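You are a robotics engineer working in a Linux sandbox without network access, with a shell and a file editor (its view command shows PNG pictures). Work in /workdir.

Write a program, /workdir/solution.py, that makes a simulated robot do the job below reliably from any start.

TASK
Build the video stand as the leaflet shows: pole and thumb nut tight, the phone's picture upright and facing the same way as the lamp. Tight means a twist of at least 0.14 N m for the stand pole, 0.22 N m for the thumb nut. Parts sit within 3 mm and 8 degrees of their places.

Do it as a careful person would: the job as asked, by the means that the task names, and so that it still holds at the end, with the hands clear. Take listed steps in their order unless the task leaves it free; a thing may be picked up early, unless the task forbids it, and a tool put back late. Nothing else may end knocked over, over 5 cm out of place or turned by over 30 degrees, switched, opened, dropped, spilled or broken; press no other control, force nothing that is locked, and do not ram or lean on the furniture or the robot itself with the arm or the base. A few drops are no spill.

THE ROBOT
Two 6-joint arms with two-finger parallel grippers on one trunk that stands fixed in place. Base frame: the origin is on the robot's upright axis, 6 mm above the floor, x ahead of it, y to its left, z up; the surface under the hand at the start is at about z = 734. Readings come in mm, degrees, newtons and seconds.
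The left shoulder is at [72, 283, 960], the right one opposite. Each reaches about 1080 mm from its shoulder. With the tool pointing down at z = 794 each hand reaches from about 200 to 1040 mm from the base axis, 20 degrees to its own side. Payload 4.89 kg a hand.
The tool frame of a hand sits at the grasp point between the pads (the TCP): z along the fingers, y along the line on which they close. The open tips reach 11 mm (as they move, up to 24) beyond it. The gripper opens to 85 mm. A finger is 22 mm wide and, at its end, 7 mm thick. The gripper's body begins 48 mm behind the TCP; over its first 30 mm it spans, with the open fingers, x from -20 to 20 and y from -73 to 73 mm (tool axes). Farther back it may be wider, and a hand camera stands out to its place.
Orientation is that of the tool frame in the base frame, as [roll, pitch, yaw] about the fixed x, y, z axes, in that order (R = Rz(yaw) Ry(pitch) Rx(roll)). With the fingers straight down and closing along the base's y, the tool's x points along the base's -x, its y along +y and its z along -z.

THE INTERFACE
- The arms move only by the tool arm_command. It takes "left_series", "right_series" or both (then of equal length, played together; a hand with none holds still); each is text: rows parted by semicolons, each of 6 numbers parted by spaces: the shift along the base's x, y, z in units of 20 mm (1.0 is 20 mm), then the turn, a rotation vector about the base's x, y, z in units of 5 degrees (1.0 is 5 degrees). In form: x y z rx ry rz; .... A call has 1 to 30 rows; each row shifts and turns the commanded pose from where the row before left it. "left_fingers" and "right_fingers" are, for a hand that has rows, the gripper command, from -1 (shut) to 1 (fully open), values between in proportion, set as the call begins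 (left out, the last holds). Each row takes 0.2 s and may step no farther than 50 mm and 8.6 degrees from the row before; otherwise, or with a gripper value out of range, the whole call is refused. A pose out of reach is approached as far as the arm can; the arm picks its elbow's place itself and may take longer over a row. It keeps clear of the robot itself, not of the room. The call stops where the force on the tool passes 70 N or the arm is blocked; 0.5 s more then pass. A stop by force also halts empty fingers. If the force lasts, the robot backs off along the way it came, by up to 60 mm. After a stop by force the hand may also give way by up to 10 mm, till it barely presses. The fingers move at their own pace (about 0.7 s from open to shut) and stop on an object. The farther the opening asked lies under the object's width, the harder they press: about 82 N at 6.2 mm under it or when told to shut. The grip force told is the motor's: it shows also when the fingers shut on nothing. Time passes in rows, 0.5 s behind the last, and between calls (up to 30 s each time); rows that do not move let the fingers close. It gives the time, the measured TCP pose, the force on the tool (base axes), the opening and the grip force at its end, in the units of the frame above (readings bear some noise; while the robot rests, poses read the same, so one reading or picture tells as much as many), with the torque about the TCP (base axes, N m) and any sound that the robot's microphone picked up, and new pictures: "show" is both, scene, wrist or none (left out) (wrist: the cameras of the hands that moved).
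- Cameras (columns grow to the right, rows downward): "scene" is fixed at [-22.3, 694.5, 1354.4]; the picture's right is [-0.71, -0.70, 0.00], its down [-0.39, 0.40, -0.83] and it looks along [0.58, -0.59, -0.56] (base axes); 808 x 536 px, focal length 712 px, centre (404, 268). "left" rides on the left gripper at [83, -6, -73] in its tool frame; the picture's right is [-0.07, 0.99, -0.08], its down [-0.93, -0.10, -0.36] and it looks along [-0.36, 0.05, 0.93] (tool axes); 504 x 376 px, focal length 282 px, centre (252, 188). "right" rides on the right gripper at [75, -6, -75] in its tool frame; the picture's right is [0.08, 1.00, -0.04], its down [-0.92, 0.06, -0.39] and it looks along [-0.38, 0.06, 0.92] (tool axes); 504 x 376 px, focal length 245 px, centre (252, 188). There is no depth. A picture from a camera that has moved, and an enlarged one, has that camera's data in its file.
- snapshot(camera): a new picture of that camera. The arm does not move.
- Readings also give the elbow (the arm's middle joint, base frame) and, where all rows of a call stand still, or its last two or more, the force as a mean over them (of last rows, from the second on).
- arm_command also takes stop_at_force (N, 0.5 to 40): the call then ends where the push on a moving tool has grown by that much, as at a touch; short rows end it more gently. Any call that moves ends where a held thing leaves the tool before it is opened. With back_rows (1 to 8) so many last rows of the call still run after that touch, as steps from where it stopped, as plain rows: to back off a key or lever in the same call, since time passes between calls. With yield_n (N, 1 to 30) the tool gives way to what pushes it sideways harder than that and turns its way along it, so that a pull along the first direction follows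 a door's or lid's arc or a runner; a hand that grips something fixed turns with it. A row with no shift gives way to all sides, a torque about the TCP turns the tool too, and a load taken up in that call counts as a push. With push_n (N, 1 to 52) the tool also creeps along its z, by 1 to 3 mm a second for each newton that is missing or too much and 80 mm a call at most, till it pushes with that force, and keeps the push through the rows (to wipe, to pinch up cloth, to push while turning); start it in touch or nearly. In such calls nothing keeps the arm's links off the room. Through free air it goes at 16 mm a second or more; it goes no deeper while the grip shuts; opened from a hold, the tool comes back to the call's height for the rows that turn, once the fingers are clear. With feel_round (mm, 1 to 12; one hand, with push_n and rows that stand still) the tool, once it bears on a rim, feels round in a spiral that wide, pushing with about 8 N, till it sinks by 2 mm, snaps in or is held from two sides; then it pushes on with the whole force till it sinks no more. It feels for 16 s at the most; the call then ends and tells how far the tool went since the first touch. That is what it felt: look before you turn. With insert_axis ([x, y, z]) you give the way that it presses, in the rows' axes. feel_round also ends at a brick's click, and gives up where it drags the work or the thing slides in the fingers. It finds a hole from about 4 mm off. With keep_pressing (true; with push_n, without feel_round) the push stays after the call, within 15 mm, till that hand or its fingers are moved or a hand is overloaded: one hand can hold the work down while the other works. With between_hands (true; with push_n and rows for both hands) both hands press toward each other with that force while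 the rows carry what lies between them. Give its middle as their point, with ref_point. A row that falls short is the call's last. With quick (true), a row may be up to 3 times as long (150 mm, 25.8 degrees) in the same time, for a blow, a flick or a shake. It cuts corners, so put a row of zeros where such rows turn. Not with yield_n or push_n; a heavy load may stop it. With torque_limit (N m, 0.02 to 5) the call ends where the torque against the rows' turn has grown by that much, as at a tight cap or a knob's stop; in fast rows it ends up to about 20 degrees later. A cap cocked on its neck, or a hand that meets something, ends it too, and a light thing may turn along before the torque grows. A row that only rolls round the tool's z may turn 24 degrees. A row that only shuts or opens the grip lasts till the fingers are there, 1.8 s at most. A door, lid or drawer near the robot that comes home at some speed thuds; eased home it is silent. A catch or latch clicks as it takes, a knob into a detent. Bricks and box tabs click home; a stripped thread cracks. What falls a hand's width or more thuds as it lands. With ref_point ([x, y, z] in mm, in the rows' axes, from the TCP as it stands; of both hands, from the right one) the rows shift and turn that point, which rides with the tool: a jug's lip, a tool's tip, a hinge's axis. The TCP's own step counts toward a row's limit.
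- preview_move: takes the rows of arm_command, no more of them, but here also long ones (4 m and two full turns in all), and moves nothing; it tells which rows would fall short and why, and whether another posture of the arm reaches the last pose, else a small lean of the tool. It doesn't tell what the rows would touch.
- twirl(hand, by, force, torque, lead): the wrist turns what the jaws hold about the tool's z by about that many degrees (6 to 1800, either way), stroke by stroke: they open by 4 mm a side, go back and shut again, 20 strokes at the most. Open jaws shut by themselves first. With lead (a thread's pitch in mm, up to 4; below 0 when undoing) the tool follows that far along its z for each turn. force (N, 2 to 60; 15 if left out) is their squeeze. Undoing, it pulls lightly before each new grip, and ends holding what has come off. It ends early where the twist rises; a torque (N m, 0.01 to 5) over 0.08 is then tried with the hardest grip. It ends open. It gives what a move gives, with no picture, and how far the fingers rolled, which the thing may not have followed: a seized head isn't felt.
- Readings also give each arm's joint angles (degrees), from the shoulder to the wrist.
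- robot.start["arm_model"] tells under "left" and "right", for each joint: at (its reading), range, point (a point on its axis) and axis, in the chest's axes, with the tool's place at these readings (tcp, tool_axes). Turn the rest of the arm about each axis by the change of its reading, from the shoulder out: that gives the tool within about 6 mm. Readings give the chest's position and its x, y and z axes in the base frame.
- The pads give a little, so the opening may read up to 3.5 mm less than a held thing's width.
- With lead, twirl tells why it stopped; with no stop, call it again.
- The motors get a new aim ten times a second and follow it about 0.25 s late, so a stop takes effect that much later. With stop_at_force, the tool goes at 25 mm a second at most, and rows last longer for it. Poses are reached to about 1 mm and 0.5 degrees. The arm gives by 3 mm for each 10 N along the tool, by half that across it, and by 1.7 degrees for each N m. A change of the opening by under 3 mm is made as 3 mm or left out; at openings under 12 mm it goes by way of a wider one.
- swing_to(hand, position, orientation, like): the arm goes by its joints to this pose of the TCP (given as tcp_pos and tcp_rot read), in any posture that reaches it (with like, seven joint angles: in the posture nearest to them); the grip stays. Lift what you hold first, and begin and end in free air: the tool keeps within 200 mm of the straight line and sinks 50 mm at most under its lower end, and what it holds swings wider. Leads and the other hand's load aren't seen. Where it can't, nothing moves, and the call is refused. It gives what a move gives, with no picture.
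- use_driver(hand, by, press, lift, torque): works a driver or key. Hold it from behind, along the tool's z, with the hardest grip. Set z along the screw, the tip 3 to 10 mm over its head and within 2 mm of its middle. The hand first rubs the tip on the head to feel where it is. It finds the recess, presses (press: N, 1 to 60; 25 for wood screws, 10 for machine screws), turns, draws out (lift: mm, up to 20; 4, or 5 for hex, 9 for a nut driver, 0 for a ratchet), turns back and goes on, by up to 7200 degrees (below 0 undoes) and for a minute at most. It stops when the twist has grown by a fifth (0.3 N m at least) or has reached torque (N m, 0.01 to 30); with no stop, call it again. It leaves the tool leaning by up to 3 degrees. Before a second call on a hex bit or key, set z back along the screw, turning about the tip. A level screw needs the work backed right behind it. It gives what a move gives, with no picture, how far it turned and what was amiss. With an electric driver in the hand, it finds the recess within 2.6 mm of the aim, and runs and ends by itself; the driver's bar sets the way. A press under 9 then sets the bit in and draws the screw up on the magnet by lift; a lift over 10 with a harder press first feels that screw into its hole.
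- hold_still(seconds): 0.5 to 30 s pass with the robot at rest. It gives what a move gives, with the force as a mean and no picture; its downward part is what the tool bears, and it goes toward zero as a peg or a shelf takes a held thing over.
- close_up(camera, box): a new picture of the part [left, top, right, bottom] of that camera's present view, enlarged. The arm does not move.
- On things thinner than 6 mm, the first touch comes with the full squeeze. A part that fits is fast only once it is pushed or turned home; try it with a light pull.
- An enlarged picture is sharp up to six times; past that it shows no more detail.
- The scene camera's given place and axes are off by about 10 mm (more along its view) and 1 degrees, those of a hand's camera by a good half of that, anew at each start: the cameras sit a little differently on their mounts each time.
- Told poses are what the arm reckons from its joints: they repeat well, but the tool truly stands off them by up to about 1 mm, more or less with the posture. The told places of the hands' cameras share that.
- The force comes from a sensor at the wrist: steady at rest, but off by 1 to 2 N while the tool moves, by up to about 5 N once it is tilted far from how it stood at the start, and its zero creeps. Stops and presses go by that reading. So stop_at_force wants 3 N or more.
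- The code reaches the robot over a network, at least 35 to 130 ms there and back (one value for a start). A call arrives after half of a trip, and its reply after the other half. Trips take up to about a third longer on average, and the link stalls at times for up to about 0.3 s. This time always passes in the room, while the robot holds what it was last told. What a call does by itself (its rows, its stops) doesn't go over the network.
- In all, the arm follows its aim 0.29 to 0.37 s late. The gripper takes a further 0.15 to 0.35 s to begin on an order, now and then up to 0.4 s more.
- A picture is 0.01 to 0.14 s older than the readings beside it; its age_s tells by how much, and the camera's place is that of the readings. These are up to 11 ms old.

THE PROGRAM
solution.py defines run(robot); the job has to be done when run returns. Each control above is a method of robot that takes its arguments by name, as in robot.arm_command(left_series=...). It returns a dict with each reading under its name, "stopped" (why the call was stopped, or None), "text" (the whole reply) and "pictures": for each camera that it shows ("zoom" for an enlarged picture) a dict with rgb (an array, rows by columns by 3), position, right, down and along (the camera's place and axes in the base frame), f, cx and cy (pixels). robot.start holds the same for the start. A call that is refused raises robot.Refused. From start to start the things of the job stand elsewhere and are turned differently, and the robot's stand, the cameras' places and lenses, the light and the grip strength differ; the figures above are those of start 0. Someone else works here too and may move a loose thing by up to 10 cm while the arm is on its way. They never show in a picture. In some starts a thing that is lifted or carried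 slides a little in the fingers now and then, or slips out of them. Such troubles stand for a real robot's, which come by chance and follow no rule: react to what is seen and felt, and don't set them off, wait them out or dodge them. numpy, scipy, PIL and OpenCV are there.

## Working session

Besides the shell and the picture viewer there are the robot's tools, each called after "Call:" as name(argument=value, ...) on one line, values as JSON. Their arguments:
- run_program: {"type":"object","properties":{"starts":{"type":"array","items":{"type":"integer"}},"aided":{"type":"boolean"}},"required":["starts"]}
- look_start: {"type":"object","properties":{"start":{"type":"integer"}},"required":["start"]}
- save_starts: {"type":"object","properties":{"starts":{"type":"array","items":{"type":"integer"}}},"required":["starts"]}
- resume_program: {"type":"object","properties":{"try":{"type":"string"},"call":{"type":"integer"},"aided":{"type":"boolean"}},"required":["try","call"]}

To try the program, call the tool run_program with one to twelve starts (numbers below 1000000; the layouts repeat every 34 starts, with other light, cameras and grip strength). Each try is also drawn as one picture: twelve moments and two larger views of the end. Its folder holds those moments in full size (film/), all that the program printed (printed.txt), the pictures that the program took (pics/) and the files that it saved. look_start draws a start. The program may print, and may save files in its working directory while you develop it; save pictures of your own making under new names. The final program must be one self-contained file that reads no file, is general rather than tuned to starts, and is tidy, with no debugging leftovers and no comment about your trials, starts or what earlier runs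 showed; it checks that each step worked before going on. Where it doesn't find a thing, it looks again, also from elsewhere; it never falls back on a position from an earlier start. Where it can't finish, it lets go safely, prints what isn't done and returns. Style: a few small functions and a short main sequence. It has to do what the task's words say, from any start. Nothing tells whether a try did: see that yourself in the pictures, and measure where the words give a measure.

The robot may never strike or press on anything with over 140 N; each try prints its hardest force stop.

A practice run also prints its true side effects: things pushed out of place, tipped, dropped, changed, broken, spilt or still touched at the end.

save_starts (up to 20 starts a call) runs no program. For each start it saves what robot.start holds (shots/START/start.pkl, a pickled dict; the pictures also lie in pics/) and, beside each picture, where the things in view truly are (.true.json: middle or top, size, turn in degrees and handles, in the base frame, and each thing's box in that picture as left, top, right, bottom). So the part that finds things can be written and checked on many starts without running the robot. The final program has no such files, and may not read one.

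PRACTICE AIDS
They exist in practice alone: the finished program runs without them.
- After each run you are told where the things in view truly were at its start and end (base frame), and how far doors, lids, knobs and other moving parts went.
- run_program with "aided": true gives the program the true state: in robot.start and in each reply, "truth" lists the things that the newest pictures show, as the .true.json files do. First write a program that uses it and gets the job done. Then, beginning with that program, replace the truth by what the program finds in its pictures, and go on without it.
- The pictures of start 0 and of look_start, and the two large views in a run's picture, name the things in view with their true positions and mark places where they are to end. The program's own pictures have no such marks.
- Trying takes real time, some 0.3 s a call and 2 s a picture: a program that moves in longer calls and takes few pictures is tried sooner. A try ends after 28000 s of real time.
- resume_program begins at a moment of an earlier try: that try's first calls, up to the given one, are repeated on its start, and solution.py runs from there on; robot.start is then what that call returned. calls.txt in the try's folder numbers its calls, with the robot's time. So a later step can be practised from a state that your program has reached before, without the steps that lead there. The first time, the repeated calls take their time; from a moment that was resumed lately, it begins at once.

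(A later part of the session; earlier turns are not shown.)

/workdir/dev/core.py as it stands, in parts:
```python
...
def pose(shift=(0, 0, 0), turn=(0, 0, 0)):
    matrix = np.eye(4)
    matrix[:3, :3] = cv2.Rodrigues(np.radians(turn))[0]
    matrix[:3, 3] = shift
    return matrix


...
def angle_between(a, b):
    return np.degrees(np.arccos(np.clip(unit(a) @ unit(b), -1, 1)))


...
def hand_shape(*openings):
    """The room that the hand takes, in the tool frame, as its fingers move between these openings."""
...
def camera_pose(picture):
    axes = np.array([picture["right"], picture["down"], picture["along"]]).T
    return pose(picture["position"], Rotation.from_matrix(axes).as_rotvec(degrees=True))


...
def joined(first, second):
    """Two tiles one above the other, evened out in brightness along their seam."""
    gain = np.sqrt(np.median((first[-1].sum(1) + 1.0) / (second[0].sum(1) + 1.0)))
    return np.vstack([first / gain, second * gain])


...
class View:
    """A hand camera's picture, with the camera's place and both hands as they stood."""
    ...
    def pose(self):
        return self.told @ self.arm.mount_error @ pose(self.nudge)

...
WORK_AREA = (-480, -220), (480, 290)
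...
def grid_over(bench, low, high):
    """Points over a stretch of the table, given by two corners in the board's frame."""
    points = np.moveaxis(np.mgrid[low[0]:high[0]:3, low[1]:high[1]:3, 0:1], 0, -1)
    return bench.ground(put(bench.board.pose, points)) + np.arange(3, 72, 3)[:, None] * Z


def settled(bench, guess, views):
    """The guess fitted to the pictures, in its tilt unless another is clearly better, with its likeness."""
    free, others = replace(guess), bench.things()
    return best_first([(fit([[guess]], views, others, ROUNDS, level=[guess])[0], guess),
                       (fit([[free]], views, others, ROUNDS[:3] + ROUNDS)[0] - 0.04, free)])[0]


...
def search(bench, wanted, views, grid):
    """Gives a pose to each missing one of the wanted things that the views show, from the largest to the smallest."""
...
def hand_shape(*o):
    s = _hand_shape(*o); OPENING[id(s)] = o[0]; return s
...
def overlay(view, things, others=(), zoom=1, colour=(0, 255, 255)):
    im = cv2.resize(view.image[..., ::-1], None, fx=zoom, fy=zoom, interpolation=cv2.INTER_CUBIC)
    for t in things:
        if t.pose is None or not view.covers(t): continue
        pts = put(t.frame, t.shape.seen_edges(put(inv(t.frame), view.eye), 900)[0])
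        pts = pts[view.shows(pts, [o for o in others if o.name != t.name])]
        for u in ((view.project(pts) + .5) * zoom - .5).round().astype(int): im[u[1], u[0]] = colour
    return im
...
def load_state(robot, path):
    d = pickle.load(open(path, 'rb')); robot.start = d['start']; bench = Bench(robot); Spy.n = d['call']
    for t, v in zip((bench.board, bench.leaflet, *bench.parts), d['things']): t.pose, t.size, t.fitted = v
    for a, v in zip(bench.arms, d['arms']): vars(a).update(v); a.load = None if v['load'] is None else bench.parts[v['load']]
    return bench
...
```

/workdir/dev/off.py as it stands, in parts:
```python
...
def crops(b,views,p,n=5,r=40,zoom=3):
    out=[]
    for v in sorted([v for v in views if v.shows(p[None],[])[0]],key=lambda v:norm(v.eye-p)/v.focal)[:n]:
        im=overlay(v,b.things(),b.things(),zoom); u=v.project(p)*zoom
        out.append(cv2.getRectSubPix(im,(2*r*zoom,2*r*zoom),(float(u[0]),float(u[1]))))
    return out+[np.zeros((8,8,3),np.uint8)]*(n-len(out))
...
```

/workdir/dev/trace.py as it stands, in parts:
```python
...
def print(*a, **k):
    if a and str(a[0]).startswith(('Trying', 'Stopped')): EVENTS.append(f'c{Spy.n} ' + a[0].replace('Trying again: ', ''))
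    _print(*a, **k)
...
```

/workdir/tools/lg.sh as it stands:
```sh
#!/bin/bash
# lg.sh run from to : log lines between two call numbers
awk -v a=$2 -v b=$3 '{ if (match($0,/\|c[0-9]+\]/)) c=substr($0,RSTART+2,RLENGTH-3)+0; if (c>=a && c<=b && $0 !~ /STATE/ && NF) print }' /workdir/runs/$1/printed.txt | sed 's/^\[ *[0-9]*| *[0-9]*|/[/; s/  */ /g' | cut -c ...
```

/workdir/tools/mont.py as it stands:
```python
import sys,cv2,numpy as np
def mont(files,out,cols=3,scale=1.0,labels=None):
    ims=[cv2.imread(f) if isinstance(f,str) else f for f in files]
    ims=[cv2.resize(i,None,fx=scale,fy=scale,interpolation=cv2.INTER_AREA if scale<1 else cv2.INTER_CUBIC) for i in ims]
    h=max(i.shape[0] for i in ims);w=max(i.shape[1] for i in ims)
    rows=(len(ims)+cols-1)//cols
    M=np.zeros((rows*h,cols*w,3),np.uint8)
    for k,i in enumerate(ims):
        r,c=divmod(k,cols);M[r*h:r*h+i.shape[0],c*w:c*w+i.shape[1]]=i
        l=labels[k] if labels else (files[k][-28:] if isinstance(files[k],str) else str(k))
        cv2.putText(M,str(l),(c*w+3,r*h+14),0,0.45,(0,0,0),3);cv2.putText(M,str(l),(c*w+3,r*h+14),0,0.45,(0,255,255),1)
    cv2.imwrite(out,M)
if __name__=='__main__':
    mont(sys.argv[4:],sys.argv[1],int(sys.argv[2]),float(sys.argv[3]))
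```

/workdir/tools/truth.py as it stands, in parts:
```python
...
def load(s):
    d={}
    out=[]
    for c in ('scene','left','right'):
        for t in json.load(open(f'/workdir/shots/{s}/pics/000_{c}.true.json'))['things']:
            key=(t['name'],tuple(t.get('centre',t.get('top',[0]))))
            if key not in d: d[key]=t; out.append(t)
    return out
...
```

Call:
run_program(starts=[13,14,15,17,18], aided=true)

```text
start 13: the program ran to its end; ended at 1482 s after 734 calls; force stops 0; side effects: none; picture: runs/034_start13/film.png
truly, at the start (base frame, mm): stand foot middle [557.0, -3.0, 767.0], turned -72.0 degrees; cross bar middle [432.0, -3.0, 760.0], turned 84.0 degrees; riser middle [655.0, -40.0, 773.0], turned 52.0 degrees; riser middle [565.0, -92.0, 773.0], turned 116.0 degrees; phone cradle middle [554.0, 124.0, 769.0], turned 43.0 degrees; demo phone middle [625.0, -215.0, 785.0], turned 92.0 degrees; video lamp middle [408.0, 237.0, 783.0], turned -45.0 degrees; amber diffuser middle [428.0, -160.0, 781.0], turned -88.0 degrees; lamp battery middle [618.0, -118.0, 782.0], turned -92.0 degrees; microphone holder middle [352.0, -67.0, 759.0], turned 104.0 degrees; microphone middle [596.0, -340.0, 774.0], turned -170.0 degrees; windscreen middle [712.0, -106.0, 760.0]; stand pole middle [708.0, 190.0, 755.0], turned 66.0 degrees; thumb nut middle [418.0, 162.0, 762.0], turned -60.0 degrees; beige work board middle [526.0, 5.0, 755.0], turned -88.0 degrees; video stand leaflet middle [856.0, 15.0, 875.0], turned -86.0 degrees
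truly, at the end (base frame, mm): stand foot middle [559.0, -4.0, 767.0], turned -71.0 degrees; cross bar middle [549.0, 14.0, 834.0], turned -154.0 degrees; riser middle [467.0, -49.0, 848.0], turned 114.0 degrees; riser middle [648.0, 41.0, 848.0], turned -153.0 degrees; phone cradle middle [537.0, 37.0, 844.0], turned 26.0 degrees; demo phone middle [626.0, -215.0, 785.0], turned 92.0 degrees; video lamp middle [501.0, 229.0, 780.0], turned -66.0 degrees; amber diffuser middle [429.0, -161.0, 781.0], turned -88.0 degrees; lamp battery middle [618.0, -118.0, 782.0], turned -92.0 degrees; microphone holder middle [467.0, -49.0, 873.0], turned 112.0 degrees; microphone middle [596.0, -340.0, 774.0], turned -170.0 degrees; windscreen middle [712.0, -106.0, 760.0]; stand pole middle [559.0, -4.0, 810.0], turned 53.0 degrees; thumb nut middle [559.0, -4.0, 847.0], turned -63.0 degrees
| 201|c636] sweep [125 225  25]
[ 1716| 219|c683]    sight video lamp 2 views LOST
[ 1716| 219|c683] sweep [150 250  50]
[ 1797| 241|c729]    sight video lamp 2 views LOST
Stopped: the video lamp is nowhere to be seen. Not fitted: video lamp, microphone, amber diffuser, lamp battery, windscreen, demo phone
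------------------------------------------------------------------------------------------------------------------------------------------------------------------------------------------------------------------------------------------------------------------------------------------------------------------------------------------------------------------------------------------------------------------------------------------------------------------------------------------------------------------------------------------------------------------------------------------------------------------------------------------------------------------------------------------------------------------------------------------------------------------------------------------------------------------------------------------------------------------------------------------------------------------------------------------------------------------------------------------------------------------------------------------------------------------------------------------------------------------------------------------------------------------------------------------------------------------------------------------------------------------------------------------------------------------------------------------------------------------------------------------------------------------------------------------------------------------------------------------------------------------------------------------------------------------------------------------------------------------------------------------------------------------------------------------------------------------------------------------------------------------------------------------------------------------------------------------------------------------------
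[ 1802| 241|c734] VERDICT BAD ['video lamp?', 'microphone', 'amber diffuser?', 'lamp battery?', 'windscreen', 'demo phone', 'demo phone yaw'] | phone 343.9/0 creen 263.8/0 phone 282.5/0 yaw -114 turns [-71.0, 53.0, -63.0] were [[-71.0, 53.0, -64.0]]
EVENTS c268 loose c282 loose c482 the video lamp slipped out of the fingers. c729 Stopped: the video lamp is nowhere to be seen. Not fitted:

start 14: the program ran to its end; ended at 1617 s after 776 calls; force stops 0; side effects: none; picture: runs/034_start14/film.png
truly, at the start (base frame, mm): stand foot middle [691.0, 10.0, 764.0], turned 79.0 degrees; cross bar middle [579.0, 38.0, 757.0], turned 86.0 degrees; riser middle [628.0, 194.0, 770.0], turned -12.0 degrees; riser middle [658.0, -202.0, 770.0], turned -68.0 degrees; phone cradle middle [677.0, 187.0, 766.0], turned 125.0 degrees; demo phone middle [714.0, -217.0, 781.0], turned 82.0 degrees; video lamp middle [824.0, 279.0, 779.0], turned -108.0 degrees; amber diffuser middle [534.0, -133.0, 778.0], turned -98.0 degrees; lamp battery middle [499.0, -137.0, 778.0], turned -157.0 degrees; microphone holder middle [446.0, -244.0, 756.0], turned 81.0 degrees; microphone middle [660.0, -295.0, 781.0], turned 17.0 degrees; windscreen middle [813.0, -138.0, 757.0]; stand pole middle [849.0, 107.0, 752.0], turned -167.0 degrees; thumb nut middle [614.0, 382.0, 747.0], turned -166.0 degrees; beige work board middle [654.0, 9.0, 752.0], turned -98.0 degrees
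truly, at the end (base frame, mm): stand foot middle [692.0, 8.0, 764.0], turned 91.0 degrees; cross bar middle [679.0, -4.0, 829.0], turned -47.0 degrees; riser middle [760.0, -62.0, 842.0], turned 133.0 degrees; riser middle [626.0, 80.0, 842.0], turned -47.0 degrees; phone cradle middle [660.0, -21.0, 838.0], turned 134.0 degrees; demo phone middle [661.0, -21.0, 870.0], turned -46.0 degrees; video lamp middle [629.0, 83.0, 878.0], turned -47.0 degrees; amber diffuser middle [620.0, 76.0, 891.0], turned 133.0 degrees; lamp battery middle [636.0, 90.0, 892.0], turned -47.0 degrees; microphone holder middle [760.0, -62.0, 866.0], turned 42.0 degrees; microphone middle [760.0, -62.0, 896.0], turned 11.0 degrees; windscreen middle [760.0, -61.0, 920.0]; stand pole middle [692.0, 8.0, 806.0], turned 56.0 degrees; thumb nut middle [692.0, 8.0, 842.0], turned 147.0 degrees
3 -1.  -0.8  0.   0. ]
[ 2156| 166|c765]    fit sits windscreen 0.28 moved [-0.6 -0.5 -0.1] [-2.   2.7 -0.2] microphone 0.58 moved [0.5 0.2 0.2] [-0.  -0.   0.4]
The windscreen is in its place.
[ 2156| 166|c765] ===== demo phone
[ 2156| 166|c765] STATE demo_phone_again
[ 2164| 166|c771]    sight demo phone 2 views [ 0.1 -0.8 -0.6  0.2  0. ]
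[ 2164| 166|c771]    fit sits demo phone 0.48 moved [-0.3 -0.1  0. ] [-0.1  0.3  0.2] phone cradle 0.48 moved [0.6 0.4 0.1] [-0.  -0.   0.4]
The demo phone is in its place.
The video stand is built.
------------------------------------------------------------------------------------------------------------------------------------------------------------------------------------------------------------------------------------------------------------------------------------------------------------------------------------------------------------------------------------------------------------------------------------------------------------------------------------------------------------------------------------------------------------------------------------------------------------------------------------------------------------------------------------------------------------------------------------------------------------------------------------------------------------------------------------------------------------------------------------------------------------------------------------------------------------------------------------------------------------------------------------------------------------------------------------------------------------------------------------------------------------------------------------------------------------------------------------------------------------------------------------------------------------------------------------------------------------------------------------------------------------------------------------------------------------------------------------------------------------------------------------------------------------------------------------------------------------------------------------------------------------------------------------------------------------------------------------------------------------------------------------------------------------------------------------------------------------------------
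[ 2173| 167|c776] VERDICT OK | creen 1.9/0 yaw 0 yaw 1 turns [91.0, 56.0, 147.0] were [[91.0, 56.0, 147.0]]
EVENTS c476 the microphone holder did not go in.

start 15: the program ran to its end; ended at 1446 s after 729 calls; force stops 0; side effects: none; picture: runs/034_start15/film.png
truly, at the start (base frame, mm): stand foot middle [639.0, 52.0, 771.0], turned -33.0 degrees; cross bar middle [527.0, -11.0, 763.0], turned 98.0 degrees; riser middle [472.0, 9.0, 776.0], turned 7.0 degrees; riser middle [619.0, -210.0, 776.0], turned 128.0 degrees; phone cradle middle [463.0, 350.0, 761.0], turned -108.0 degrees; demo phone middle [739.0, -212.0, 788.0], turned 98.0 degrees; video lamp middle [644.0, 195.0, 786.0], turned -105.0 degrees; amber diffuser middle [531.0, -178.0, 785.0], turned -82.0 degrees; lamp battery middle [484.0, -295.0, 773.0], turned 97.0 degrees; microphone holder middle [677.0, -94.0, 774.0], turned 74.0 degrees; microphone middle [737.0, -333.0, 777.0], turned 9.0 degrees; windscreen middle [818.0, -157.0, 763.0]; stand pole middle [580.0, 169.0, 769.0], turned 64.0 degrees; thumb nut middle [764.0, 242.0, 753.0], turned -123.0 degrees; beige work board middle [614.0, 2.0, 758.0], turned -82.0 degrees; video stand leaflet middle [963.0, 35.0, 877.0], turned -77.0 degrees
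truly, at the end (base frame, mm): stand foot middle [640.0, 52.0, 771.0], turned -34.0 degrees; cross bar middle [633.0, 31.0, 839.0], turned -19.0 degrees; riser middle [542.0, 86.0, 853.0], turned -19.0 degrees; riser middle [738.0, 16.0, 853.0], turned 161.0 degrees; phone cradle middle [625.0, 6.0, 849.0], turned 161.0 degrees; demo phone middle [624.0, 7.0, 883.0], turned -19.0 degrees; video lamp middle [544.0, 90.0, 891.0], turned -19.0 degrees; amber diffuser middle [539.0, 78.0, 906.0], turned -19.0 degrees; lamp battery middle [547.0, 100.0, 906.0], turned 161.0 degrees; microphone holder middle [738.0, 16.0, 879.0], turned 68.0 degrees; microphone middle [738.0, 17.0, 911.0], turned 6.0 degrees; windscreen middle [738.0, 17.0, 936.0]; stand pole middle [640.0, 51.0, 815.0], turned -17.0 degrees; thumb nut middle [640.0, 51.0, 853.0], turned 1.0 degrees
s [-0.4 -0.5  0.2  0.   0. ]
[ 1875| 167|c719]    fit sits windscreen 0.57 moved [-0.4  0.5 -0.4] [1.7 2.6 1.2] microphone 0.61 moved [ 0.2 -0.5 -0.3] [-0.  0. -2.]
The windscreen is in its place.
[ 1875| 167|c719] ===== demo phone
[ 1875| 167|c719] STATE demo_phone_again
[ 1882| 168|c725]    sight demo phone 2 views [ 0.7 -0.3 -0.6 -0.2  0. ]
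[ 1882| 168|c725]    fit sits demo phone 0.44 moved [-0.2 -0.2  0.1] [-0.2  0.3  0. ] phone cradle 0.41 moved [ 0.3 -2.5  0.6] [-0.   0.   1.1]
The demo phone is in its place.
The video stand is built.
------------------------------------------------------------------------------------------------------------------------------------------------------------------------------------------------------------------------------------------------------------------------------------------------------------------------------------------------------------------------------------------------------------------------------------------------------------------------------------------------------------------------------------------------------------------------------------------------------------------------------------------------------------------------------------------------------------------------------------------------------------------------------------------------------------------------------------------------------------------------------------------------------------------------------------------------------------------------------------------------------------------------------------------------------------------------------------------------------------------------------------------------------------------------------------------------------------------------------------------------------------------------------------------------------------------------------------------------------------------------------------------------------------------------------------------------------------------------------------------------------------------------------------------------------------------------------------------------------------------------------------------------------------------------------------------------------------------------------------------------------------------------------------------------------------------------------------------------------------------------
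[ 1888| 169|c729] VERDICT OK | yaw 0 yaw 0 turns [-34.0, -17.0, 1.0] were [[-34.0, -17.0, 0.0]]
EVENTS c442 the phone cradle is not fast in its place.

start 17: the program ran to its end; ended at 1514 s after 766 calls; force stops 0; side effects: none; picture: runs/034_start17/film.png
truly, at the start (base frame, mm): stand foot middle [522.0, 82.0, 759.0], turned -85.0 degrees; cross bar middle [410.0, 87.0, 751.0], turned 105.0 degrees; riser middle [694.0, -64.0, 753.0], turned -57.0 degrees; riser middle [537.0, -124.0, 764.0], turned 100.0 degrees; phone cradle middle [494.0, 244.0, 760.0], turned -17.0 degrees; demo phone middle [599.0, -143.0, 776.0], turned 93.0 degrees; video lamp middle [586.0, 428.0, 762.0], turned -138.0 degrees; amber diffuser middle [411.0, -88.0, 772.0], turned -97.0 degrees; lamp battery middle [429.0, -245.0, 773.0], turned -74.0 degrees; microphone holder middle [641.0, -141.0, 762.0], turned 115.0 degrees; microphone middle [566.0, -220.0, 776.0], turned -14.0 degrees; windscreen middle [375.0, -192.0, 763.0]; stand pole middle [355.0, 482.0, 746.0], turned 74.0 degrees; thumb nut middle [610.0, 239.0, 753.0], turned 116.0 degrees; beige work board middle [496.0, 75.0, 746.0], turned -87.0 degrees; video stand leaflet middle [849.0, 109.0, 866.0], turned -94.0 degrees
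truly, at the end (base frame, mm): stand foot middle [524.0, 82.0, 759.0], turned -78.0 degrees; cross bar middle [508.0, 69.0, 825.0], turned -50.0 degrees; riser middle [459.0, 160.0, 839.0], turned -51.0 degrees; riser middle [588.0, 4.0, 839.0], turned 130.0 degrees; phone cradle middle [488.0, 52.0, 835.0], turned -50.0 degrees; demo phone middle [488.0, 53.0, 868.0], turned -50.0 degrees; video lamp middle [463.0, 162.0, 876.0], turned -51.0 degrees; amber diffuser middle [452.0, 154.0, 890.0], turned 129.0 degrees; lamp battery middle [470.0, 169.0, 890.0], turned -51.0 degrees; microphone holder middle [588.0, 4.0, 864.0], turned 127.0 degrees; microphone middle [588.0, 4.0, 895.0], turned -21.0 degrees; windscreen middle [588.0, 4.0, 919.0]; stand pole middle [524.0, 82.0, 801.0], turned 111.0 degrees; thumb nut middle [524.0, 82.0, 839.0], turned 27.0 degrees
[ 2117| 177|c756]    sight windscreen 2 views [-0.4 -0.4  0.1  0.   0. ]
[ 2117| 177|c756]    fit sits windscreen 0.51 moved [-0.1  0.6 -0.1] [2.2 0.8 2.4] microphone 0.60 moved [-0.4 -0.   0. ] [-0.  -0.   0.7]
The windscreen is in its place.
[ 2117| 177|c756] ===== demo phone
[ 2117| 177|c756] STATE demo_phone_again
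[ 2125| 177|c762]    sight demo phone 2 views [ 0.4  0.  -0.5  0.2  0. ]
[ 2125| 178|c762]    fit sits demo phone 0.62 moved [-0.   0.   0.2] [ 0.  -0.1 -0. ] phone cradle 0.49 moved [1.2 1.5 0. ] [-0.  -0.  -0.3]
The demo phone is in its place.
The video stand is built.
------------------------------------------------------------------------------------------------------------------------------------------------------------------------------------------------------------------------------------------------------------------------------------------------------------------------------------------------------------------------------------------------------------------------------------------------------------------------------------------------------------------------------------------------------------------------------------------------------------------------------------------------------------------------------------------------------------------------------------------------------------------------------------------------------------------------------------------------------------------------------------------------------------------------------------------------------------------------------------------------------------------------------------------------------------------------------------------------------------------------------------------------------------------------------------------------------------------------------------------------------------------------------------------------------------------------------------------------------------------------------------------------------------------------------------------------------------------------------------------------------------------------------------------------------------------------------------------------------------------------------------------------------------------------------------------------------------------------------------------------------------------------------------------------------------------------------------------------------------------------
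[ 2130| 178|c766] VERDICT OK | yaw -1 yaw 0 turns [-78.0, 111.0, 27.0] were [[-78.0, 111.0, 27.0]]
EVENTS

start 18: the program ran to its end; ended at 1549 s after 756 calls; force stops 0; side effects: none; picture: runs/034_start18/film.png
truly, at the start (base frame, mm): stand foot middle [490.0, 49.0, 763.0], turned -5.0 degrees; cross bar middle [335.0, 17.0, 756.0], turned 91.0 degrees; riser middle [332.0, 187.0, 769.0], turned -80.0 degrees; riser middle [339.0, -365.0, 758.0], turned -38.0 degrees; phone cradle middle [388.0, 307.0, 765.0], turned -86.0 degrees; demo phone middle [531.0, -219.0, 781.0], turned 90.0 degrees; video lamp middle [561.0, 297.0, 779.0], turned 59.0 degrees; amber diffuser middle [333.0, -156.0, 778.0], turned -90.0 degrees; lamp battery middle [632.0, -11.0, 766.0], turned -20.0 degrees; microphone holder middle [389.0, -364.0, 755.0], turned 18.0 degrees; microphone middle [516.0, -347.0, 770.0], turned -19.0 degrees; windscreen middle [438.0, -85.0, 768.0]; stand pole middle [638.0, 154.0, 751.0], turned -129.0 degrees; thumb nut middle [327.0, 233.0, 758.0], turned -22.0 degrees; video stand leaflet middle [799.0, 36.0, 871.0], turned -90.0 degrees
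truly, at the end (base frame, mm): stand foot middle [491.0, 48.0, 763.0], turned 6.0 degrees; cross bar middle [472.0, 45.0, 831.0], turned -83.0 degrees; riser middle [504.0, -54.0, 845.0], turned -82.0 degrees; riser middle [480.0, 149.0, 845.0], turned 7.0 degrees; phone cradle middle [445.0, 42.0, 841.0], turned -83.0 degrees; demo phone middle [445.0, 42.0, 874.0], turned -83.0 degrees; video lamp middle [484.0, 150.0, 882.0], turned -83.0 degrees; amber diffuser middle [471.0, 149.0, 896.0], turned -83.0 degrees; lamp battery middle [494.0, 151.0, 897.0], turned -83.0 degrees; microphone holder middle [504.0, -54.0, 870.0], turned 8.0 degrees; microphone middle [504.0, -54.0, 901.0], turned -16.0 degrees; windscreen middle [505.0, -54.0, 926.0]; stand pole middle [491.0, 48.0, 807.0], turned -16.0 degrees; thumb nut middle [491.0, 48.0, 844.0], turned 179.0 degrees
| 170|c745]    sight windscreen 2 views [-0.1 -0.3 -0.5  0.   0. ]
[ 2090| 170|c745]    fit sits windscreen 0.49 moved [-0.7 -0.7  0.1] [-2.8  2.5 -1. ] microphone 0.44 moved [0.3 0.2 0.3] [0.  0.  0.1]
The windscreen is in its place.
[ 2090| 170|c745] ===== demo phone
[ 2090| 170|c745] STATE demo_phone_again
[ 2101| 170|c751]    sight demo phone 2 views [ 1.1 -2.4 -1.8  0.   0. ]
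[ 2102| 171|c751]    fit sits demo phone 0.48 moved [0.2 0.1 0.1] [ 0.  -0.2 -0. ] phone cradle 0.52 moved [ 0.1 -1.2 -1.5] [-0.  -0.  -0.1]
The demo phone is in its place.
The video stand is built.
------------------------------------------------------------------------------------------------------------------------------------------------------------------------------------------------------------------------------------------------------------------------------------------------------------------------------------------------------------------------------------------------------------------------------------------------------------------------------------------------------------------------------------------------------------------------------------------------------------------------------------------------------------------------------------------------------------------------------------------------------------------------------------------------------------------------------------------------------------------------------------------------------------------------------------------------------------------------------------------------------------------------------------------------------------------------------------------------------------------------------------------------------------------------------------------------------------------------------------------------------------------------------------------------------------------------------------------------------------------------------------------------------------------------------------------------------------------------------------------------------------------------------------------------------------------------------------------------------------------------------------------------------------------------------------------------------------------------------------------------------------------------------------------------------------------------------------------------------------------------
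[ 2111| 171|c756] VERDICT OK | creen 2.0/0 yaw 0 yaw 0 turns [6.0, -16.0, 179.0] were [[6.0, -16.0, 178.0]]
EVENTS
```

```bash
cd /workdir && tools/lg.sh 034_start13 462 600 170 | grep -v lambda | head -40; ls runs/034_start13 | grep -v "^fit\|^state" | tail -12; cat tools/watch.py | head -30; python tools/watch.py 034_start13 501 229 780 478 540 8 200
```

```text
[c463] fit sits microphone holder 0.63 moved [ 0.6 -0.5 -0.3] [ 0.5 -0.5 -0.1] microphone's riser 0.55 moved [ 0.1 -0.3 -0.2] [-0. 0. 0.]
The microphone holder is in its place.
[c463] ===== video lamp
[c469] sight video lamp 2 views [ 1.6 -0.3 -0.1 0.2 0. ]
[c470] grasp video lamp left cost 0.3 w 67.2 lean 0/0 err [ 1.6 -0.3 -0.1 0.2 0. ]
[c474] fit grasp video lamp 0.40 moved [-0. 0.3 -0.2] [-0. 0. 0.]
[c480] held d [-0.5 -0.1 -0.1] F [-0.3, 0.2, 0.0] M [-0.04, -0.05, 0.02] open 67.2 44.2
[c482] < arm_command [] stopped in row 8 (left hand): the held thing left the tool; the commanded pose is now the measured one
Trying again: the video lamp slipped out of the fingers.
[c489] fit locate_bar cross bar 0.57 moved [ 0.5 0.1 -0.9] [-0. -0. 0.3]
[c495] sight video lamp 2 views LOST
[c495] sweep [ 25 125 -75]
[c540] sight video lamp 2 views LOST
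[c546] sight video lamp 2 views LOST
[c546] sweep [ 75 175 -25]
[c591] sight video lamp 2 views LOST
[c591] sweep [100 200 0]
ov_0423_measure.jpg
ov_0423_worth.jpg
ov_0432_sits.jpg
ov_0443_grasp.jpg
ov_0454_measure.jpg
ov_0454_worth.jpg
ov_0463_sits.jpg
ov_0474_grasp.jpg
ov_0489_locate_bar.jpg
pics
printed.txt
solution.py
"""watch.py RUN x y z from to [n] [mm]: crops of all pictures that show a point"""
import sys,glob,json,cv2,numpy as np
R=f'/workdir/runs/{sys.argv[1]}/pics/'; p=np.array(sys.argv[2:5],float); a,b=map(int,sys.argv[5:7]); N=int((sys.argv+[30])[7]); mm=float((sys.argv+[0,110,110])[8]) or 110; out=[]
for f in sorted(glob.glob(R+'*.png'),key=lambda f:int(f.split('/')[-1].split('_')[0])):
    n=int(f.split('/')[-1].split('_')[0])
    if not a<=n<=b: continue
    j=json.load(open(f[:-3]+'json')); l=np.array([j['right'],j['down'],j['along']])@(p-j['position'])
    if l[2]<50: continue
    u=l[:2]/l[2]*j['f']+(j['cx'],j['cy']); im=cv2.imread(f); r=int(mm*j['f']/l[2])
    if 5<u[0]<im.shape[1]-5 and 5<u[1]<im.shape[0]-5:
        c=cv2.resize(cv2.getRectSubPix(im,(r,r),tuple(u)),(140,140),interpolation=cv2.INTER_CUBIC); cv2.putText(c,str(n),(2,14),0,.5,(0,0,255),2); out.append(c)
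out=[out[i] for i in np.unique(np.linspace(0,len(out)-1,N).astype(int))]; out+=[out[0]*0]*(-len(out)%10)
cv2.imwrite('/workdir/view/a.png',np.vstack([np.hstack(out[i:i+10]) for i in range(0,len(out),10)]))
```

View /workdir/view/a.png

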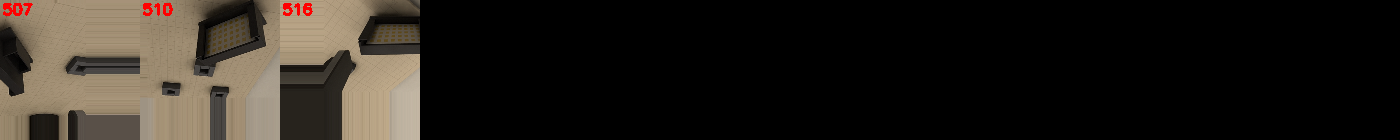

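```bash
cd /workdir && ls runs/034_start13/pics | awk -F_ '$1>488 && $1<600' | grep png | tr '\n' ' '; cat runs/034_start13/pics/510_*.json | head -c 900; echo; ls runs/034_start13/pics | tail -5; sed -n 1,175p src/d_vision.py
```

```text
494_zoom.png 495_zoom.png 503_zoom.png 504_zoom.png 507_zoom.png 510_zoom.png 516_zoom.png 528_zoom.png 531_zoom.png 534_zoom.png 537_zoom.png 540_zoom.png 541_zoom.png 542_zoom.png 543_zoom.png 546_zoom.png 547_zoom.png 548_zoom.png 549_zoom.png 554_zoom.png 555_zoom.png 556_zoom.png 557_zoom.png 561_zoom.png 562_zoom.png 563_zoom.png 564_zoom.png 567_zoom.png 568_zoom.png 569_zoom.png 570_zoom.png 574_zoom.png 575_zoom.png 576_zoom.png 577_zoom.png 580_zoom.png 583_zoom.png 587_zoom.png 590_zoom.png 594_zoom.png 595_zoom.png 596_zoom.png 597_zoom.png {"position": [247.2, 184.3, 930.0], "right": [-0.2817, 0.9587, 0.04], "down": [0.6348, 0.1549, 0.757], "along": [0.7195, 0.2386, -0.6522], "f": 591.4, "cx": 252.4, "cy": 182.8, "age_s": 0.022}
780_scene.png
781_left.json
781_left.png
782_right.json
782_right.png
# ---------------------------------------------------------------- seeing

PICTURE = np.array([504, 376])
DIRECTIONS = 8


def ramp(value, low, high):
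    return np.clip((value - low) / (high - low), 0, 1)


def graded(shares):
    return (shares * 200 - 100).astype(np.int8)


def colour_cast(image):
    """The colour of grey in a picture: that of its bright pixels, the yellowish ones aside."""
    pixels = image.reshape(-1, 3)[::7] + 1.0
    pixels = pixels[(pixels.sum(1) > np.median(pixels.sum(1)) * 0.8) & (pixels.max(1) < 250)]
    blueness = pixels[:, 2] / pixels.sum(1)
    grey = pixels[blueness > np.percentile(blueness, 60)]
    return np.median(grey / grey.mean(1, keepdims=True), axis=0)


def joined(first, second):
    """Two tiles one above the other, evened out in brightness along their seam."""
    gain = np.sqrt(np.median((first[-1].sum(1) + 1.0) / (second[0].sum(1) + 1.0)))
    return np.vstack([first / gain, second * gain])


def in_sight(points, eye, bodies):
    """Whether each point is behind none of the bodies, given as (shape, frame)."""
    shown, rays = np.ones(len(points), bool), unit(points - eye)
    for shape, frame in bodies:
        middle = put(frame, shape.middle) - eye
        passing = shown & (middle @ middle - (rays @ middle) ** 2 < shape.radius ** 2)
        if passing.any():
            shown[passing] = ~shape.hides(put(inv(frame), (points - 1.5 * rays)[passing]), put(inv(frame), eye))
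    return shown


class View:
    """A hand camera's picture, with the camera's place and both hands as they stood."""

    def __init__(self, arm, picture, image, distance, hands):
        self.arm, self.hands = arm, hands
        self.told, self.focal = camera_pose(picture), picture["f"]
        self.centre = np.array([picture["cx"], picture["cy"]]) - 0.5
        self.image = np.ascontiguousarray((image / arm.white).clip(0, 255).round(), np.uint8)
        self.grain = distance / self.focal      # mm for each pixel
        self.nudge = np.zeros(3)                # what is left of the camera's error in this one picture
        self.blurred = lru_cache(maxsize=2)(partial(cv2.GaussianBlur, self.image, (0, 0)))

    @property
    def pose(self):
        return self.told @ self.arm.mount_error @ pose(self.nudge)

    @property
    def eye(self):
        return self.pose[:3, 3]

    def project(self, points):
        local = put(inv(self.pose), points)
        return local[..., :2] / np.maximum(local[..., 2:], 1) * self.focal + self.centre

    def frames(self, pixels):
        return ((pixels > 2) & (pixels < np.array(self.image.shape[1::-1]) - 3)).all(-1)

    def shows(self, points, others):
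        """Whether the points are in the picture and not behind a hand or one of the other things."""
        bodies = self.hands + [(thing.shape, thing.frame) for thing in others]
        return self.frames(self.project(points)) & in_sight(points, self.eye, bodies)

    @cached_property
    def clear(self):
        """The pixels that the hands leave free."""
        rows, columns = np.mgrid[4:self.image.shape[0]:8, 4:self.image.shape[1]:8]
        rays = np.c_[(np.c_[columns.ravel(), rows.ravel()] - self.centre) / self.focal, np.ones(rows.size)]
        free = self.shows(put(self.pose, rays * self.grain * self.focal), []).reshape(rows.shape)
        return cv2.resize(cv2.erode(free.astype(np.uint8), np.ones((3, 3))), self.image.shape[1::-1]) > 0

    @cached_property
    def colours(self):
        """For each of the parts' colours, how well each pixel has it, from -100 to 100."""
        hue, saturation, value = cv2.split(cv2.cvtColor(self.blurred(0.8) + np.float32(4), cv2.COLOR_RGB2HSV))
        value = value / np.percentile(value[::4, ::4], 85)

        def tint(middle, spread, least):
            off = np.abs((hue - middle + 180) % 360 - 180)
            return ramp(off, spread + 4, spread) * ramp(saturation, least - 0.06, least + 0.04) * ramp(value, 0.08, 0.16)
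        tints = [tint(220, 20, 0.45), tint(-3, 19, 0.5), tint(44, 21, 0.4), tint(155, 40, 0.25)]
        plain = 1 - np.max(tints, axis=0)
        beige = tint(45, 35, 0.11) * ramp(value, 0.3, 0.45) * plain
        return np.stack([*map(graded, (ramp(value, 0.68, 0.48) * plain, ramp(value, 0.35, 0.55) * plain, beige, *tints))])

    @cached_property
    def evidence(self):
        """The colour maps and, after them, a map for each direction of how near an edge is; 0 where a hand is."""
        image = self.blurred(max(0.8, 0.5 / self.grain))
        slope_x, slope_y = (cv2.Sobel(image, cv2.CV_32F, *order, scale=0.25) for order in ((1, 0), (0, 1)))
        scale, width = max(1, 0.6 / self.grain) / (image.mean(2) + 40), 2 * round(1.5 / self.grain) + 1
        maps = list(self.colours)
        for angle in np.arange(DIRECTIONS) * np.pi / DIRECTIONS:
            slope = cv2.addWeighted(slope_x, np.cos(angle), slope_y, np.sin(angle), 0)
            power = np.einsum("ijk,ijk->ij", slope, slope)
            aligned = power / (np.einsum("ijk,ijk->ij", slope_x, slope_x) + np.einsum("ijk,ijk->ij", slope_y, slope_y) + 1)
            strength = aligned ** 3 * power / (power + (0.2 / scale) ** 2)
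            maps.append(graded(cv2.blur(cv2.dilate(strength, np.ones((width, width))), (width, width))))
        return np.stack(maps) * self.clear

    def sample(self, layers, pixels):
        columns, rows = np.moveaxis(pixels.round().astype(int), -1, 0)
        _, height, width = self.evidence.shape
        return self.evidence[layers, rows.clip(0, height - 1), columns.clip(0, width - 1)] * self.frames(pixels)

    def unexplained(self, colour, points, others):
        """Whether each point shows the colour where none of the other things would give it."""
        known = np.zeros(self.image.shape[:2], np.uint8)
        for thing in filter(self.covers, others):
            for own, hull in zip(thing.shape.colours, thing.shape.hulls):
                if own in (colour, ANY):
                    corners = self.project(put(thing.frame, hull.points)).clip(-1e4, 1e4).round().astype(np.int32)
                    cv2.fillConvexPoly(known, cv2.convexHull(corners), 1)
        pixels = self.project(points)
        known = ndimage.map_coordinates(cv2.dilate(known, np.ones((7, 7))), pixels.T[::-1], order=0)
        return (self.sample(colour, pixels) > 0) & (known == 0)

    def agreement(self, thing, places, origin):
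        """A quick score for the thing, shifted from the origin to each of the places."""
        eye, shifts = put(inv(thing.frame), self.eye), (self.project(places) - self.project(origin))[:, None]
        (edges, across, _), (skin, colours) = thing.shape.seen_edges(eye, 110), thing.shape.seen_skin(eye, 70)
        pixels = self.project(put(thing.frame, edges))
        right, down = (self.project(put(thing.frame, edges + across)) - pixels).T
        directions = ANY + np.round(np.arctan2(down, right) / np.pi * DIRECTIONS).astype(int) % DIRECTIONS
        return sum(self.sample(layers, at + shifts).sum(1) / max(1, len(layers))
                   for layers, at in [(directions, pixels), (colours, self.project(put(thing.frame, skin)))])

    def has(self, colours, pixels):
        """How well each pixel has its colour, from 0 to 1."""
        columns, rows = np.moveaxis(pixels.round().astype(int), -1, 0)
        _, height, width = self.colours.shape
        return self.colours[colours % ANY, rows.clip(0, height - 1), columns.clip(0, width - 1)] / 200 + 0.5

    def nearest_edges(self, points, across, colours, reach):
        """For points on a model's edges: how far off the pictured edge is, and how much it counts."""
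        reach = max(reach, 3 * self.grain)
        steps, stride = np.linspace(-reach, reach, 25), reach / 12 / self.grain
        pixels = self.project(points[:, None] + across[:, None] * steps[:, None]).astype(np.float32)
        profile = cv2.remap(self.blurred(max(0.7, round(0.6 * stride, 1))), pixels, None, cv2.INTER_CUBIC,
                            borderMode=cv2.BORDER_REPLICATE).astype(float)
        slope = norm(profile[:, 2:] - profile[:, :-2], axis=2) / min(1, stride)
        before, here, after = slope[:, :-2], slope[:, 1:-1], slope[:, 2:]
        contrast = (here / (profile[:, 2:-2].mean(2) + 40)) ** 2
        weights = ((here >= before) & (here > after)) * contrast / (contrast + 0.06)
        weights *= np.exp(-(1.5 * steps[2:-2] / reach) ** 2)
        aside = unit(pixels[:, -1:] - pixels[:, :1]) * (2 + stride)
        within, beyond = (self.has(colours[:, None], pixels[:, 2:-2] + way * aside) for way in (-1, 1))
        weights *= np.where(colours[:, None] == ANY, 0.7, (0.1 + 0.9 * within) * (1 - 0.7 * beyond * (colours[:, None] != PALE)))
        best = np.arange(len(points)), weights.argmax(1)
        between = np.clip(0.5 * (before - after)[best] / ((before - 2 * here + after)[best] - 1e-6), -1, 1)
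        return steps[best[1] + 2] + between * reach / 12, weights[best]

    def outline(self, thing, others, reach):
        """The thing's edge points that show here and the way across each, with what nearest_edges tells about them."""
        points, across, colours = thing.shape.seen_edges(put(inv(thing.frame), self.eye), 700)
        points, across = put(thing.frame, points), across @ thing.pose[:3, :3].T
        shown = self.shows(points, [other for other in others if other.name != thing.name])
        if not shown.any():
            return np.zeros((0, 3)), np.zeros((0, 3)), np.zeros(0), np.zeros(0)
        return (points[shown], across[shown], *self.nearest_edges(points[shown], across[shown], colours[shown], reach))

    def covers(self, thing):
        """The share of the thing that lies within the picture."""
        return self.frames(self.project(put(thing.frame, thinned(thing.shape.cloud, 80)))).mean()
```

```bash
cd /workdir && sed -n 224,290p src/d_vision.py; grep -n "^LAMP" -A14 src/b_parts.py; grep -n "^ON_ANY" src/b_parts.py
```

```text
        view.nudge = np.zeros(3)
    return scores


def robust_step(jacobian, offsets, weights, stiffness, pull, reach):
    """Damped least squares that pays less and less heed to stray offsets."""
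    step = np.zeros(len(stiffness))
    for spread in (0.8, 0.5, 0.3, 0.25, 0.25):
        weighted = jacobian.T * weights / (1 + ((offsets - jacobian @ step) / (spread * reach)) ** 2) ** 2
        step = np.linalg.solve(weighted @ jacobian + stiffness, weighted @ offsets + pull)
    return step


def likeness(group, views, others):
    """How well the pictures bear out the poses of these things, by their edges and colours, from 0 to 1."""
    edges, colours = [], []
    for thing, view in product(group, views):
        if view.covers(thing):
            edges += list(view.outline(thing, others, 1.5)[3])
            points, expected = thing.shape.seen_skin(put(inv(thing.frame), view.eye), 300)
            points = put(thing.frame, points)
            shown = view.shows(points, [other for other in others if other.name != thing.name])
            colours += list(view.has(expected[shown], view.project(points[shown])))
    return np.mean(edges) * np.mean(colours) if min(len(edges), len(colours)) > 15 else 0.0


def coloured(colour, views, grid):
    """Which points of the grid have the colour from most sides."""
    points = grid.reshape(-1, 3)
    left = np.arange(len(points))
    agree, differ = np.zeros((2, len(points)), np.int8)
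    for view in views:
        votes = view.sample(colour, view.project(points[left]))
        agree[left] += votes > 0
        differ[left] += votes < 0
        left = left[differ[left] <= len(views) / 3]
    return ((agree >= 2) & (agree >= 1.5 * differ + 1)).reshape(grid.shape[:3])


def blobs(colour, views, grid, chosen, others):
    """Clumps of the chosen points whose colour the known things don't account for, largest first."""
    fresh = np.zeros(chosen.shape, np.int8)
    fresh[chosen] = sum(view.unexplained(colour, grid[chosen], others).astype(int) for view in views)
    labels, points = ndimage.label(fresh >= 2)[0][fresh >= 2], grid[fresh >= 2]
    return sorted((points[labels == label] for label in np.unique(labels)), key=len, reverse=True)


def guesses(thing, tilt, views, places):
    """The thing at rest in this tilt, turned and placed in the two ways that match the pictures best, with scores."""
    anchor, middle, ranked = thing.shape.hulls[0].points.mean(0), places.mean(0), []
    upright = tilt[0] % 180 == 0 and tilt[1] == 0
    for yaw in range(0, thing.kind.symmetry if upright else 360, 5 if thing.shape.radius > 65 else ROUND):
        attitude = pose(turn=Z * yaw) @ pose(turn=(*tilt, 0))
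        height = -put(attitude, thing.shape.corners - anchor)[:, 2].min() * thing.size * Z
        guess = replace(thing, pose=pose(middle + height) @ attitude @ pose(-anchor * thing.size))
        score = sum(view.agreement(guess, places + height, middle + height) for view in views) + np.zeros(len(places))
        ranked.append((score.max(), replace(thing, pose=pose(places[score.argmax()] - middle) @ guess.pose)))
    return best_first(ranked)[:2]


75:LAMP = Kind(Shape(
76-    (DARK, box(21, (6, 23.7), (14, 40))), (DARK, box(35, 6, (14, 60))), (DARK, box(35, (-13, 23.7), (11, 14))),
77-    (DARK, PEG), (DARK, patch(19.6, (7.4, 22.5), 40)), (PALE, box(29.3, (-6.02, -5.99), (17.5, 57.5))),
78-    *[(DARK, box(4, (-13, -10.5), (14, 60), (x, 0))) for x in (31, -31)],
79-    *[(DARK, box(1.7, (-10.5, -6), (14, 58), (x, 0))) for x in (33.3, -33.3)]),
80-    rests=((0, 0), (21, 0), (-31, 0), (93, 0), (-90, 0), (-131, 0), (180, 0), (0, 21), (0, -21), (0, 90), (0, -90)),
81-    grips=(Grip((0, 0, 40), 70, (0,), (10, 5, 0)), Grip((0, 0, 52), 12, (90,), (9,)),
82-           *[Grip((x, 0, 35.5), 49, (90,), (8, 4), roll=90) for x in (20, -20)]), depth=11)
83-MICROPHONE = Kind(Shape(
84-    (DARK, rod((10, 1), (10, 44))), (PALE, rod((10, 44), (10, 62), (8, 65)))), ROUND, ON_ANY_SIDE,
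85-    (Grip((0, 0, 48), 20, ALL_ROUND, (10, 5, 1)),), depth=18)
86-BATTERY = Kind(Shape(
87-    (GREEN, np.r_[box(17.7, 5, (50, 57)), box(16.7, 6, (50, 57)), box(16.7, 5, (50, 58))]),
88-    (ANY, np.r_[box(17.7, 5, (0, 50)), box(16.7, 6, (0, 50))])), 180, (*ON_ANY_SIDE, (0, 90)),
89-    (Grip((0, 0, 46), 35.4, (0,), (6, 2, -1.5)), Grip((0, 0, 46), 12, (90,), (8, -1.5))), depth=24)
40:ON_ANY_SIDE = (0, 0), (90, 0), (180, 0)
```

```bash
cd /workdir/dev && cat >> off.py <<'EOF'
def from_pics(run,state,a,z):
    """views rebuilt from the run's pictures a..z: list of (number, view, wide)"""
    b=load_state(NS(Refused=KeyboardInterrupt),f'/workdir/runs/{run}/state_{state}.pkl'); P=[]
    for f in glob.glob(f'/workdir/runs/{run}/pics/*_zoom.png'):
        n=int(f.split('/')[-1].split('_')[0])
        if a<=n<=z: P.append(dict(json.load(open(f[:-3]+'json')),n=n,file=f))
    P.sort(key=lambda p:p['n']); out=[]
    def rgb(p): return cv2.imread(p['file'])[...,::-1]
    while P:
        p=P[0]; wide=len(P)>3 and norm(np.subtract(P[3]['position'],p['position']))<1
        arm=min(b.arms,key=lambda a:abs(p['f']/2-a.focal)) if wide else b.arms[int(p['position'][1]<-50)]
        hands=[(hand_shape(85),camera_pose(p)@inv(arm.mount))]
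        if wide:
            im=joined(*(joined(rgb(u),rgb(l)).swapaxes(0,1) for u,l in (P[:2],P[2:4]))).swapaxes(0,1)
            out.append((p['n'],View(arm,p,im,1.5*arm.focal,hands),True)); P=P[4:]
        else: out.append((p['n'],View(arm,p,rgb(p),220,hands),False)); P=P[1:]
    return b,out
EOF
cat > t_13.py <<'EOF'
from off import *
b,V=from_pics('034_start13','video_lamp',530,700)
print([(n,v.arm.side[0]+'W'*w) for n,v,w in V])
C=[v for n,v,w in V if not w]
p=np.array([501,229,780.])
cv2.imwrite('/workdir/view/a.png',np.vstack([np.hstack([cv2.resize(v.image[...,::-1],(300,224)) for v in C[i:i+5]]) for i in (0,5)]))
EOF
python t_13.py
```

```text
[(531, 'l'), (534, 'l'), (537, 'l'), (540, 'lW'), (546, 'lW'), (554, 'lW'), (561, 'rW'), (567, 'rW'), (574, 'rW'), (580, 'l'), (583, 'l'), (587, 'l'), (590, 'l'), (594, 'lW'), (600, 'lW'), (607, 'lW'), (614, 'rW'), (620, 'rW'), (626, 'rW'), (633, 'l'), (636, 'l'), (640, 'lW'), (646, 'lW'), (652, 'lW'), (659, 'rW'), (666, 'rW'), (672, 'rW'), (679, 'l'), (682, 'l'), (686, 'lW'), (693, 'lW'), (699, 'l'), (700, 'l')]
```

View /workdir/view/a.png

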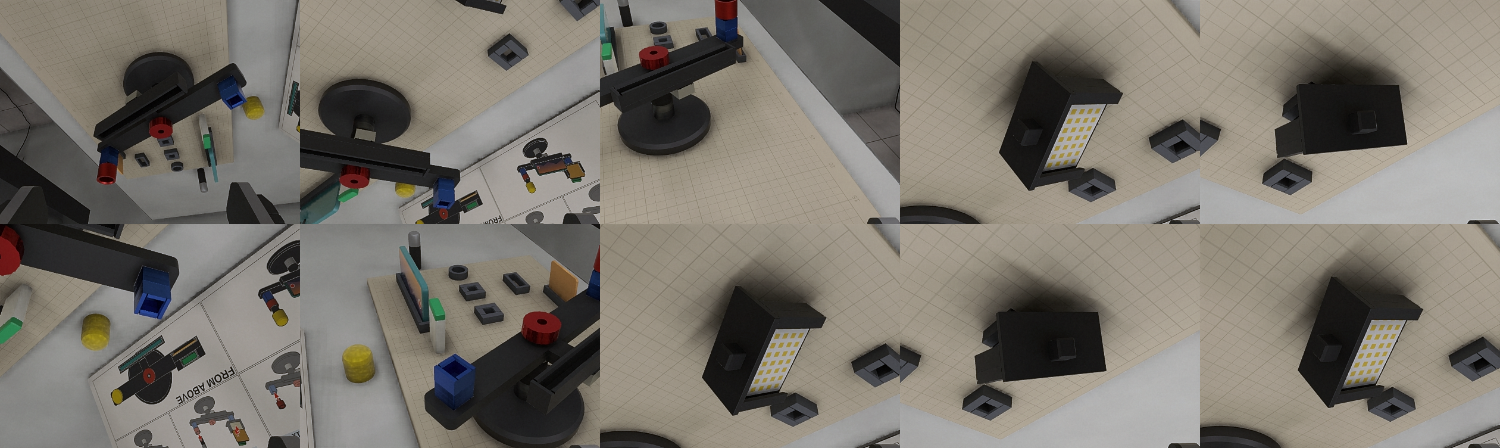

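```bash
cd /workdir/dev && cat > t_13.py <<'EOF'
from off import *
b,V=from_pics('034_start13','video_lamp',540,583)
W=[v for n,v,w in V if w]; C=[v for n,v,w in V if not w]
lamp=b.parts[8]; lamp.pose=None
_m=core.match
def desc(t): return '%s tilt %.0f y %s'%(t.middle,angle_between(t.pose[:3,2],Z),t.pose[:3,1])
def match(bench,guess,views):
    d=desc(guess); r=_m(bench,guess,views); print(d,'->',desc(r[1]),'%.2f'%r[0],len(views)); return r
core.match=match
search(b,[lamp],W,grid_over(b,*WORK_AREA))
ims=[cv2.resize(c,(300,224)) for c in crops(b,W,lamp.middle,3,70,2)]
s,best=settled(b,replace(lamp),C); print(s,desc(best))
ims+=[cv2.resize(overlay(v,[best]),(300,224)) for v in C]
cv2.imwrite('/workdir/view/a.png',np.hstack(ims))
EOF
python t_13.py
```

```text
[497.9 230.1 773.6] tilt 131 y [-0.6 -0.2 -0.8] -> [497.4 230.9 773.9] tilt 131 y [-0.6 -0.2 -0.8] 0.27 4
[500.1 226.1 773.6] tilt 131 y [-0.6 -0.3 -0.8] -> [500.  226.  774.2] tilt 131 y [-0.6 -0.3 -0.8] 0.22 4
[492.8 230.4 782.8] tilt 0 y [-1.  -0.3  0. ] -> [492.5 230.3 783.1] tilt 0 y [-1.  -0.3  0. ] 0.17 4
[492.5 225.4 783.1] tilt 21 y [-1.  -0.3  0. ] -> [491.8 225.7 781.3] tilt 21 y [-1.  -0.3  0. ] 0.23 4
[ 334.1 -424.6  768. ] tilt 31 y [-0.8  0.2 -0.5] -> [ 336.4 -422.8  768.6] tilt 31 y [-0.8  0.2 -0.5] 0.12 2
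[ 332.7 -435.2  760.6] tilt 90 y [ 0.  0. -1.] -> [ 334.9 -433.3  762.1] tilt 90 y [-0.  0. -1.] 0.10 2
[ 331.3 -429.   768. ] tilt 31 y [-0.9  0.  -0.5] -> [ 333.8 -428.   770.3] tilt 31 y [-0.9 -0.  -0.5] 0.11 2
[ 325.1 -449.1  762.6] tilt 131 y [-0.2 -0.6 -0.8] -> [ 328.3 -446.8  764.8] tilt 131 y [-0.1 -0.6 -0.8] 0.07 2
[ 326.9 -230.   771.1] tilt 21 y [ 1. -0.  0.] -> [ 324.7 -230.7  767.9] tilt 21 y [ 1.  0. -0.] 0.13 3
0.1418669683721841 [497.6 228.2 775.5] tilt 131 y [-0.6 -0.2 -0.8]
```

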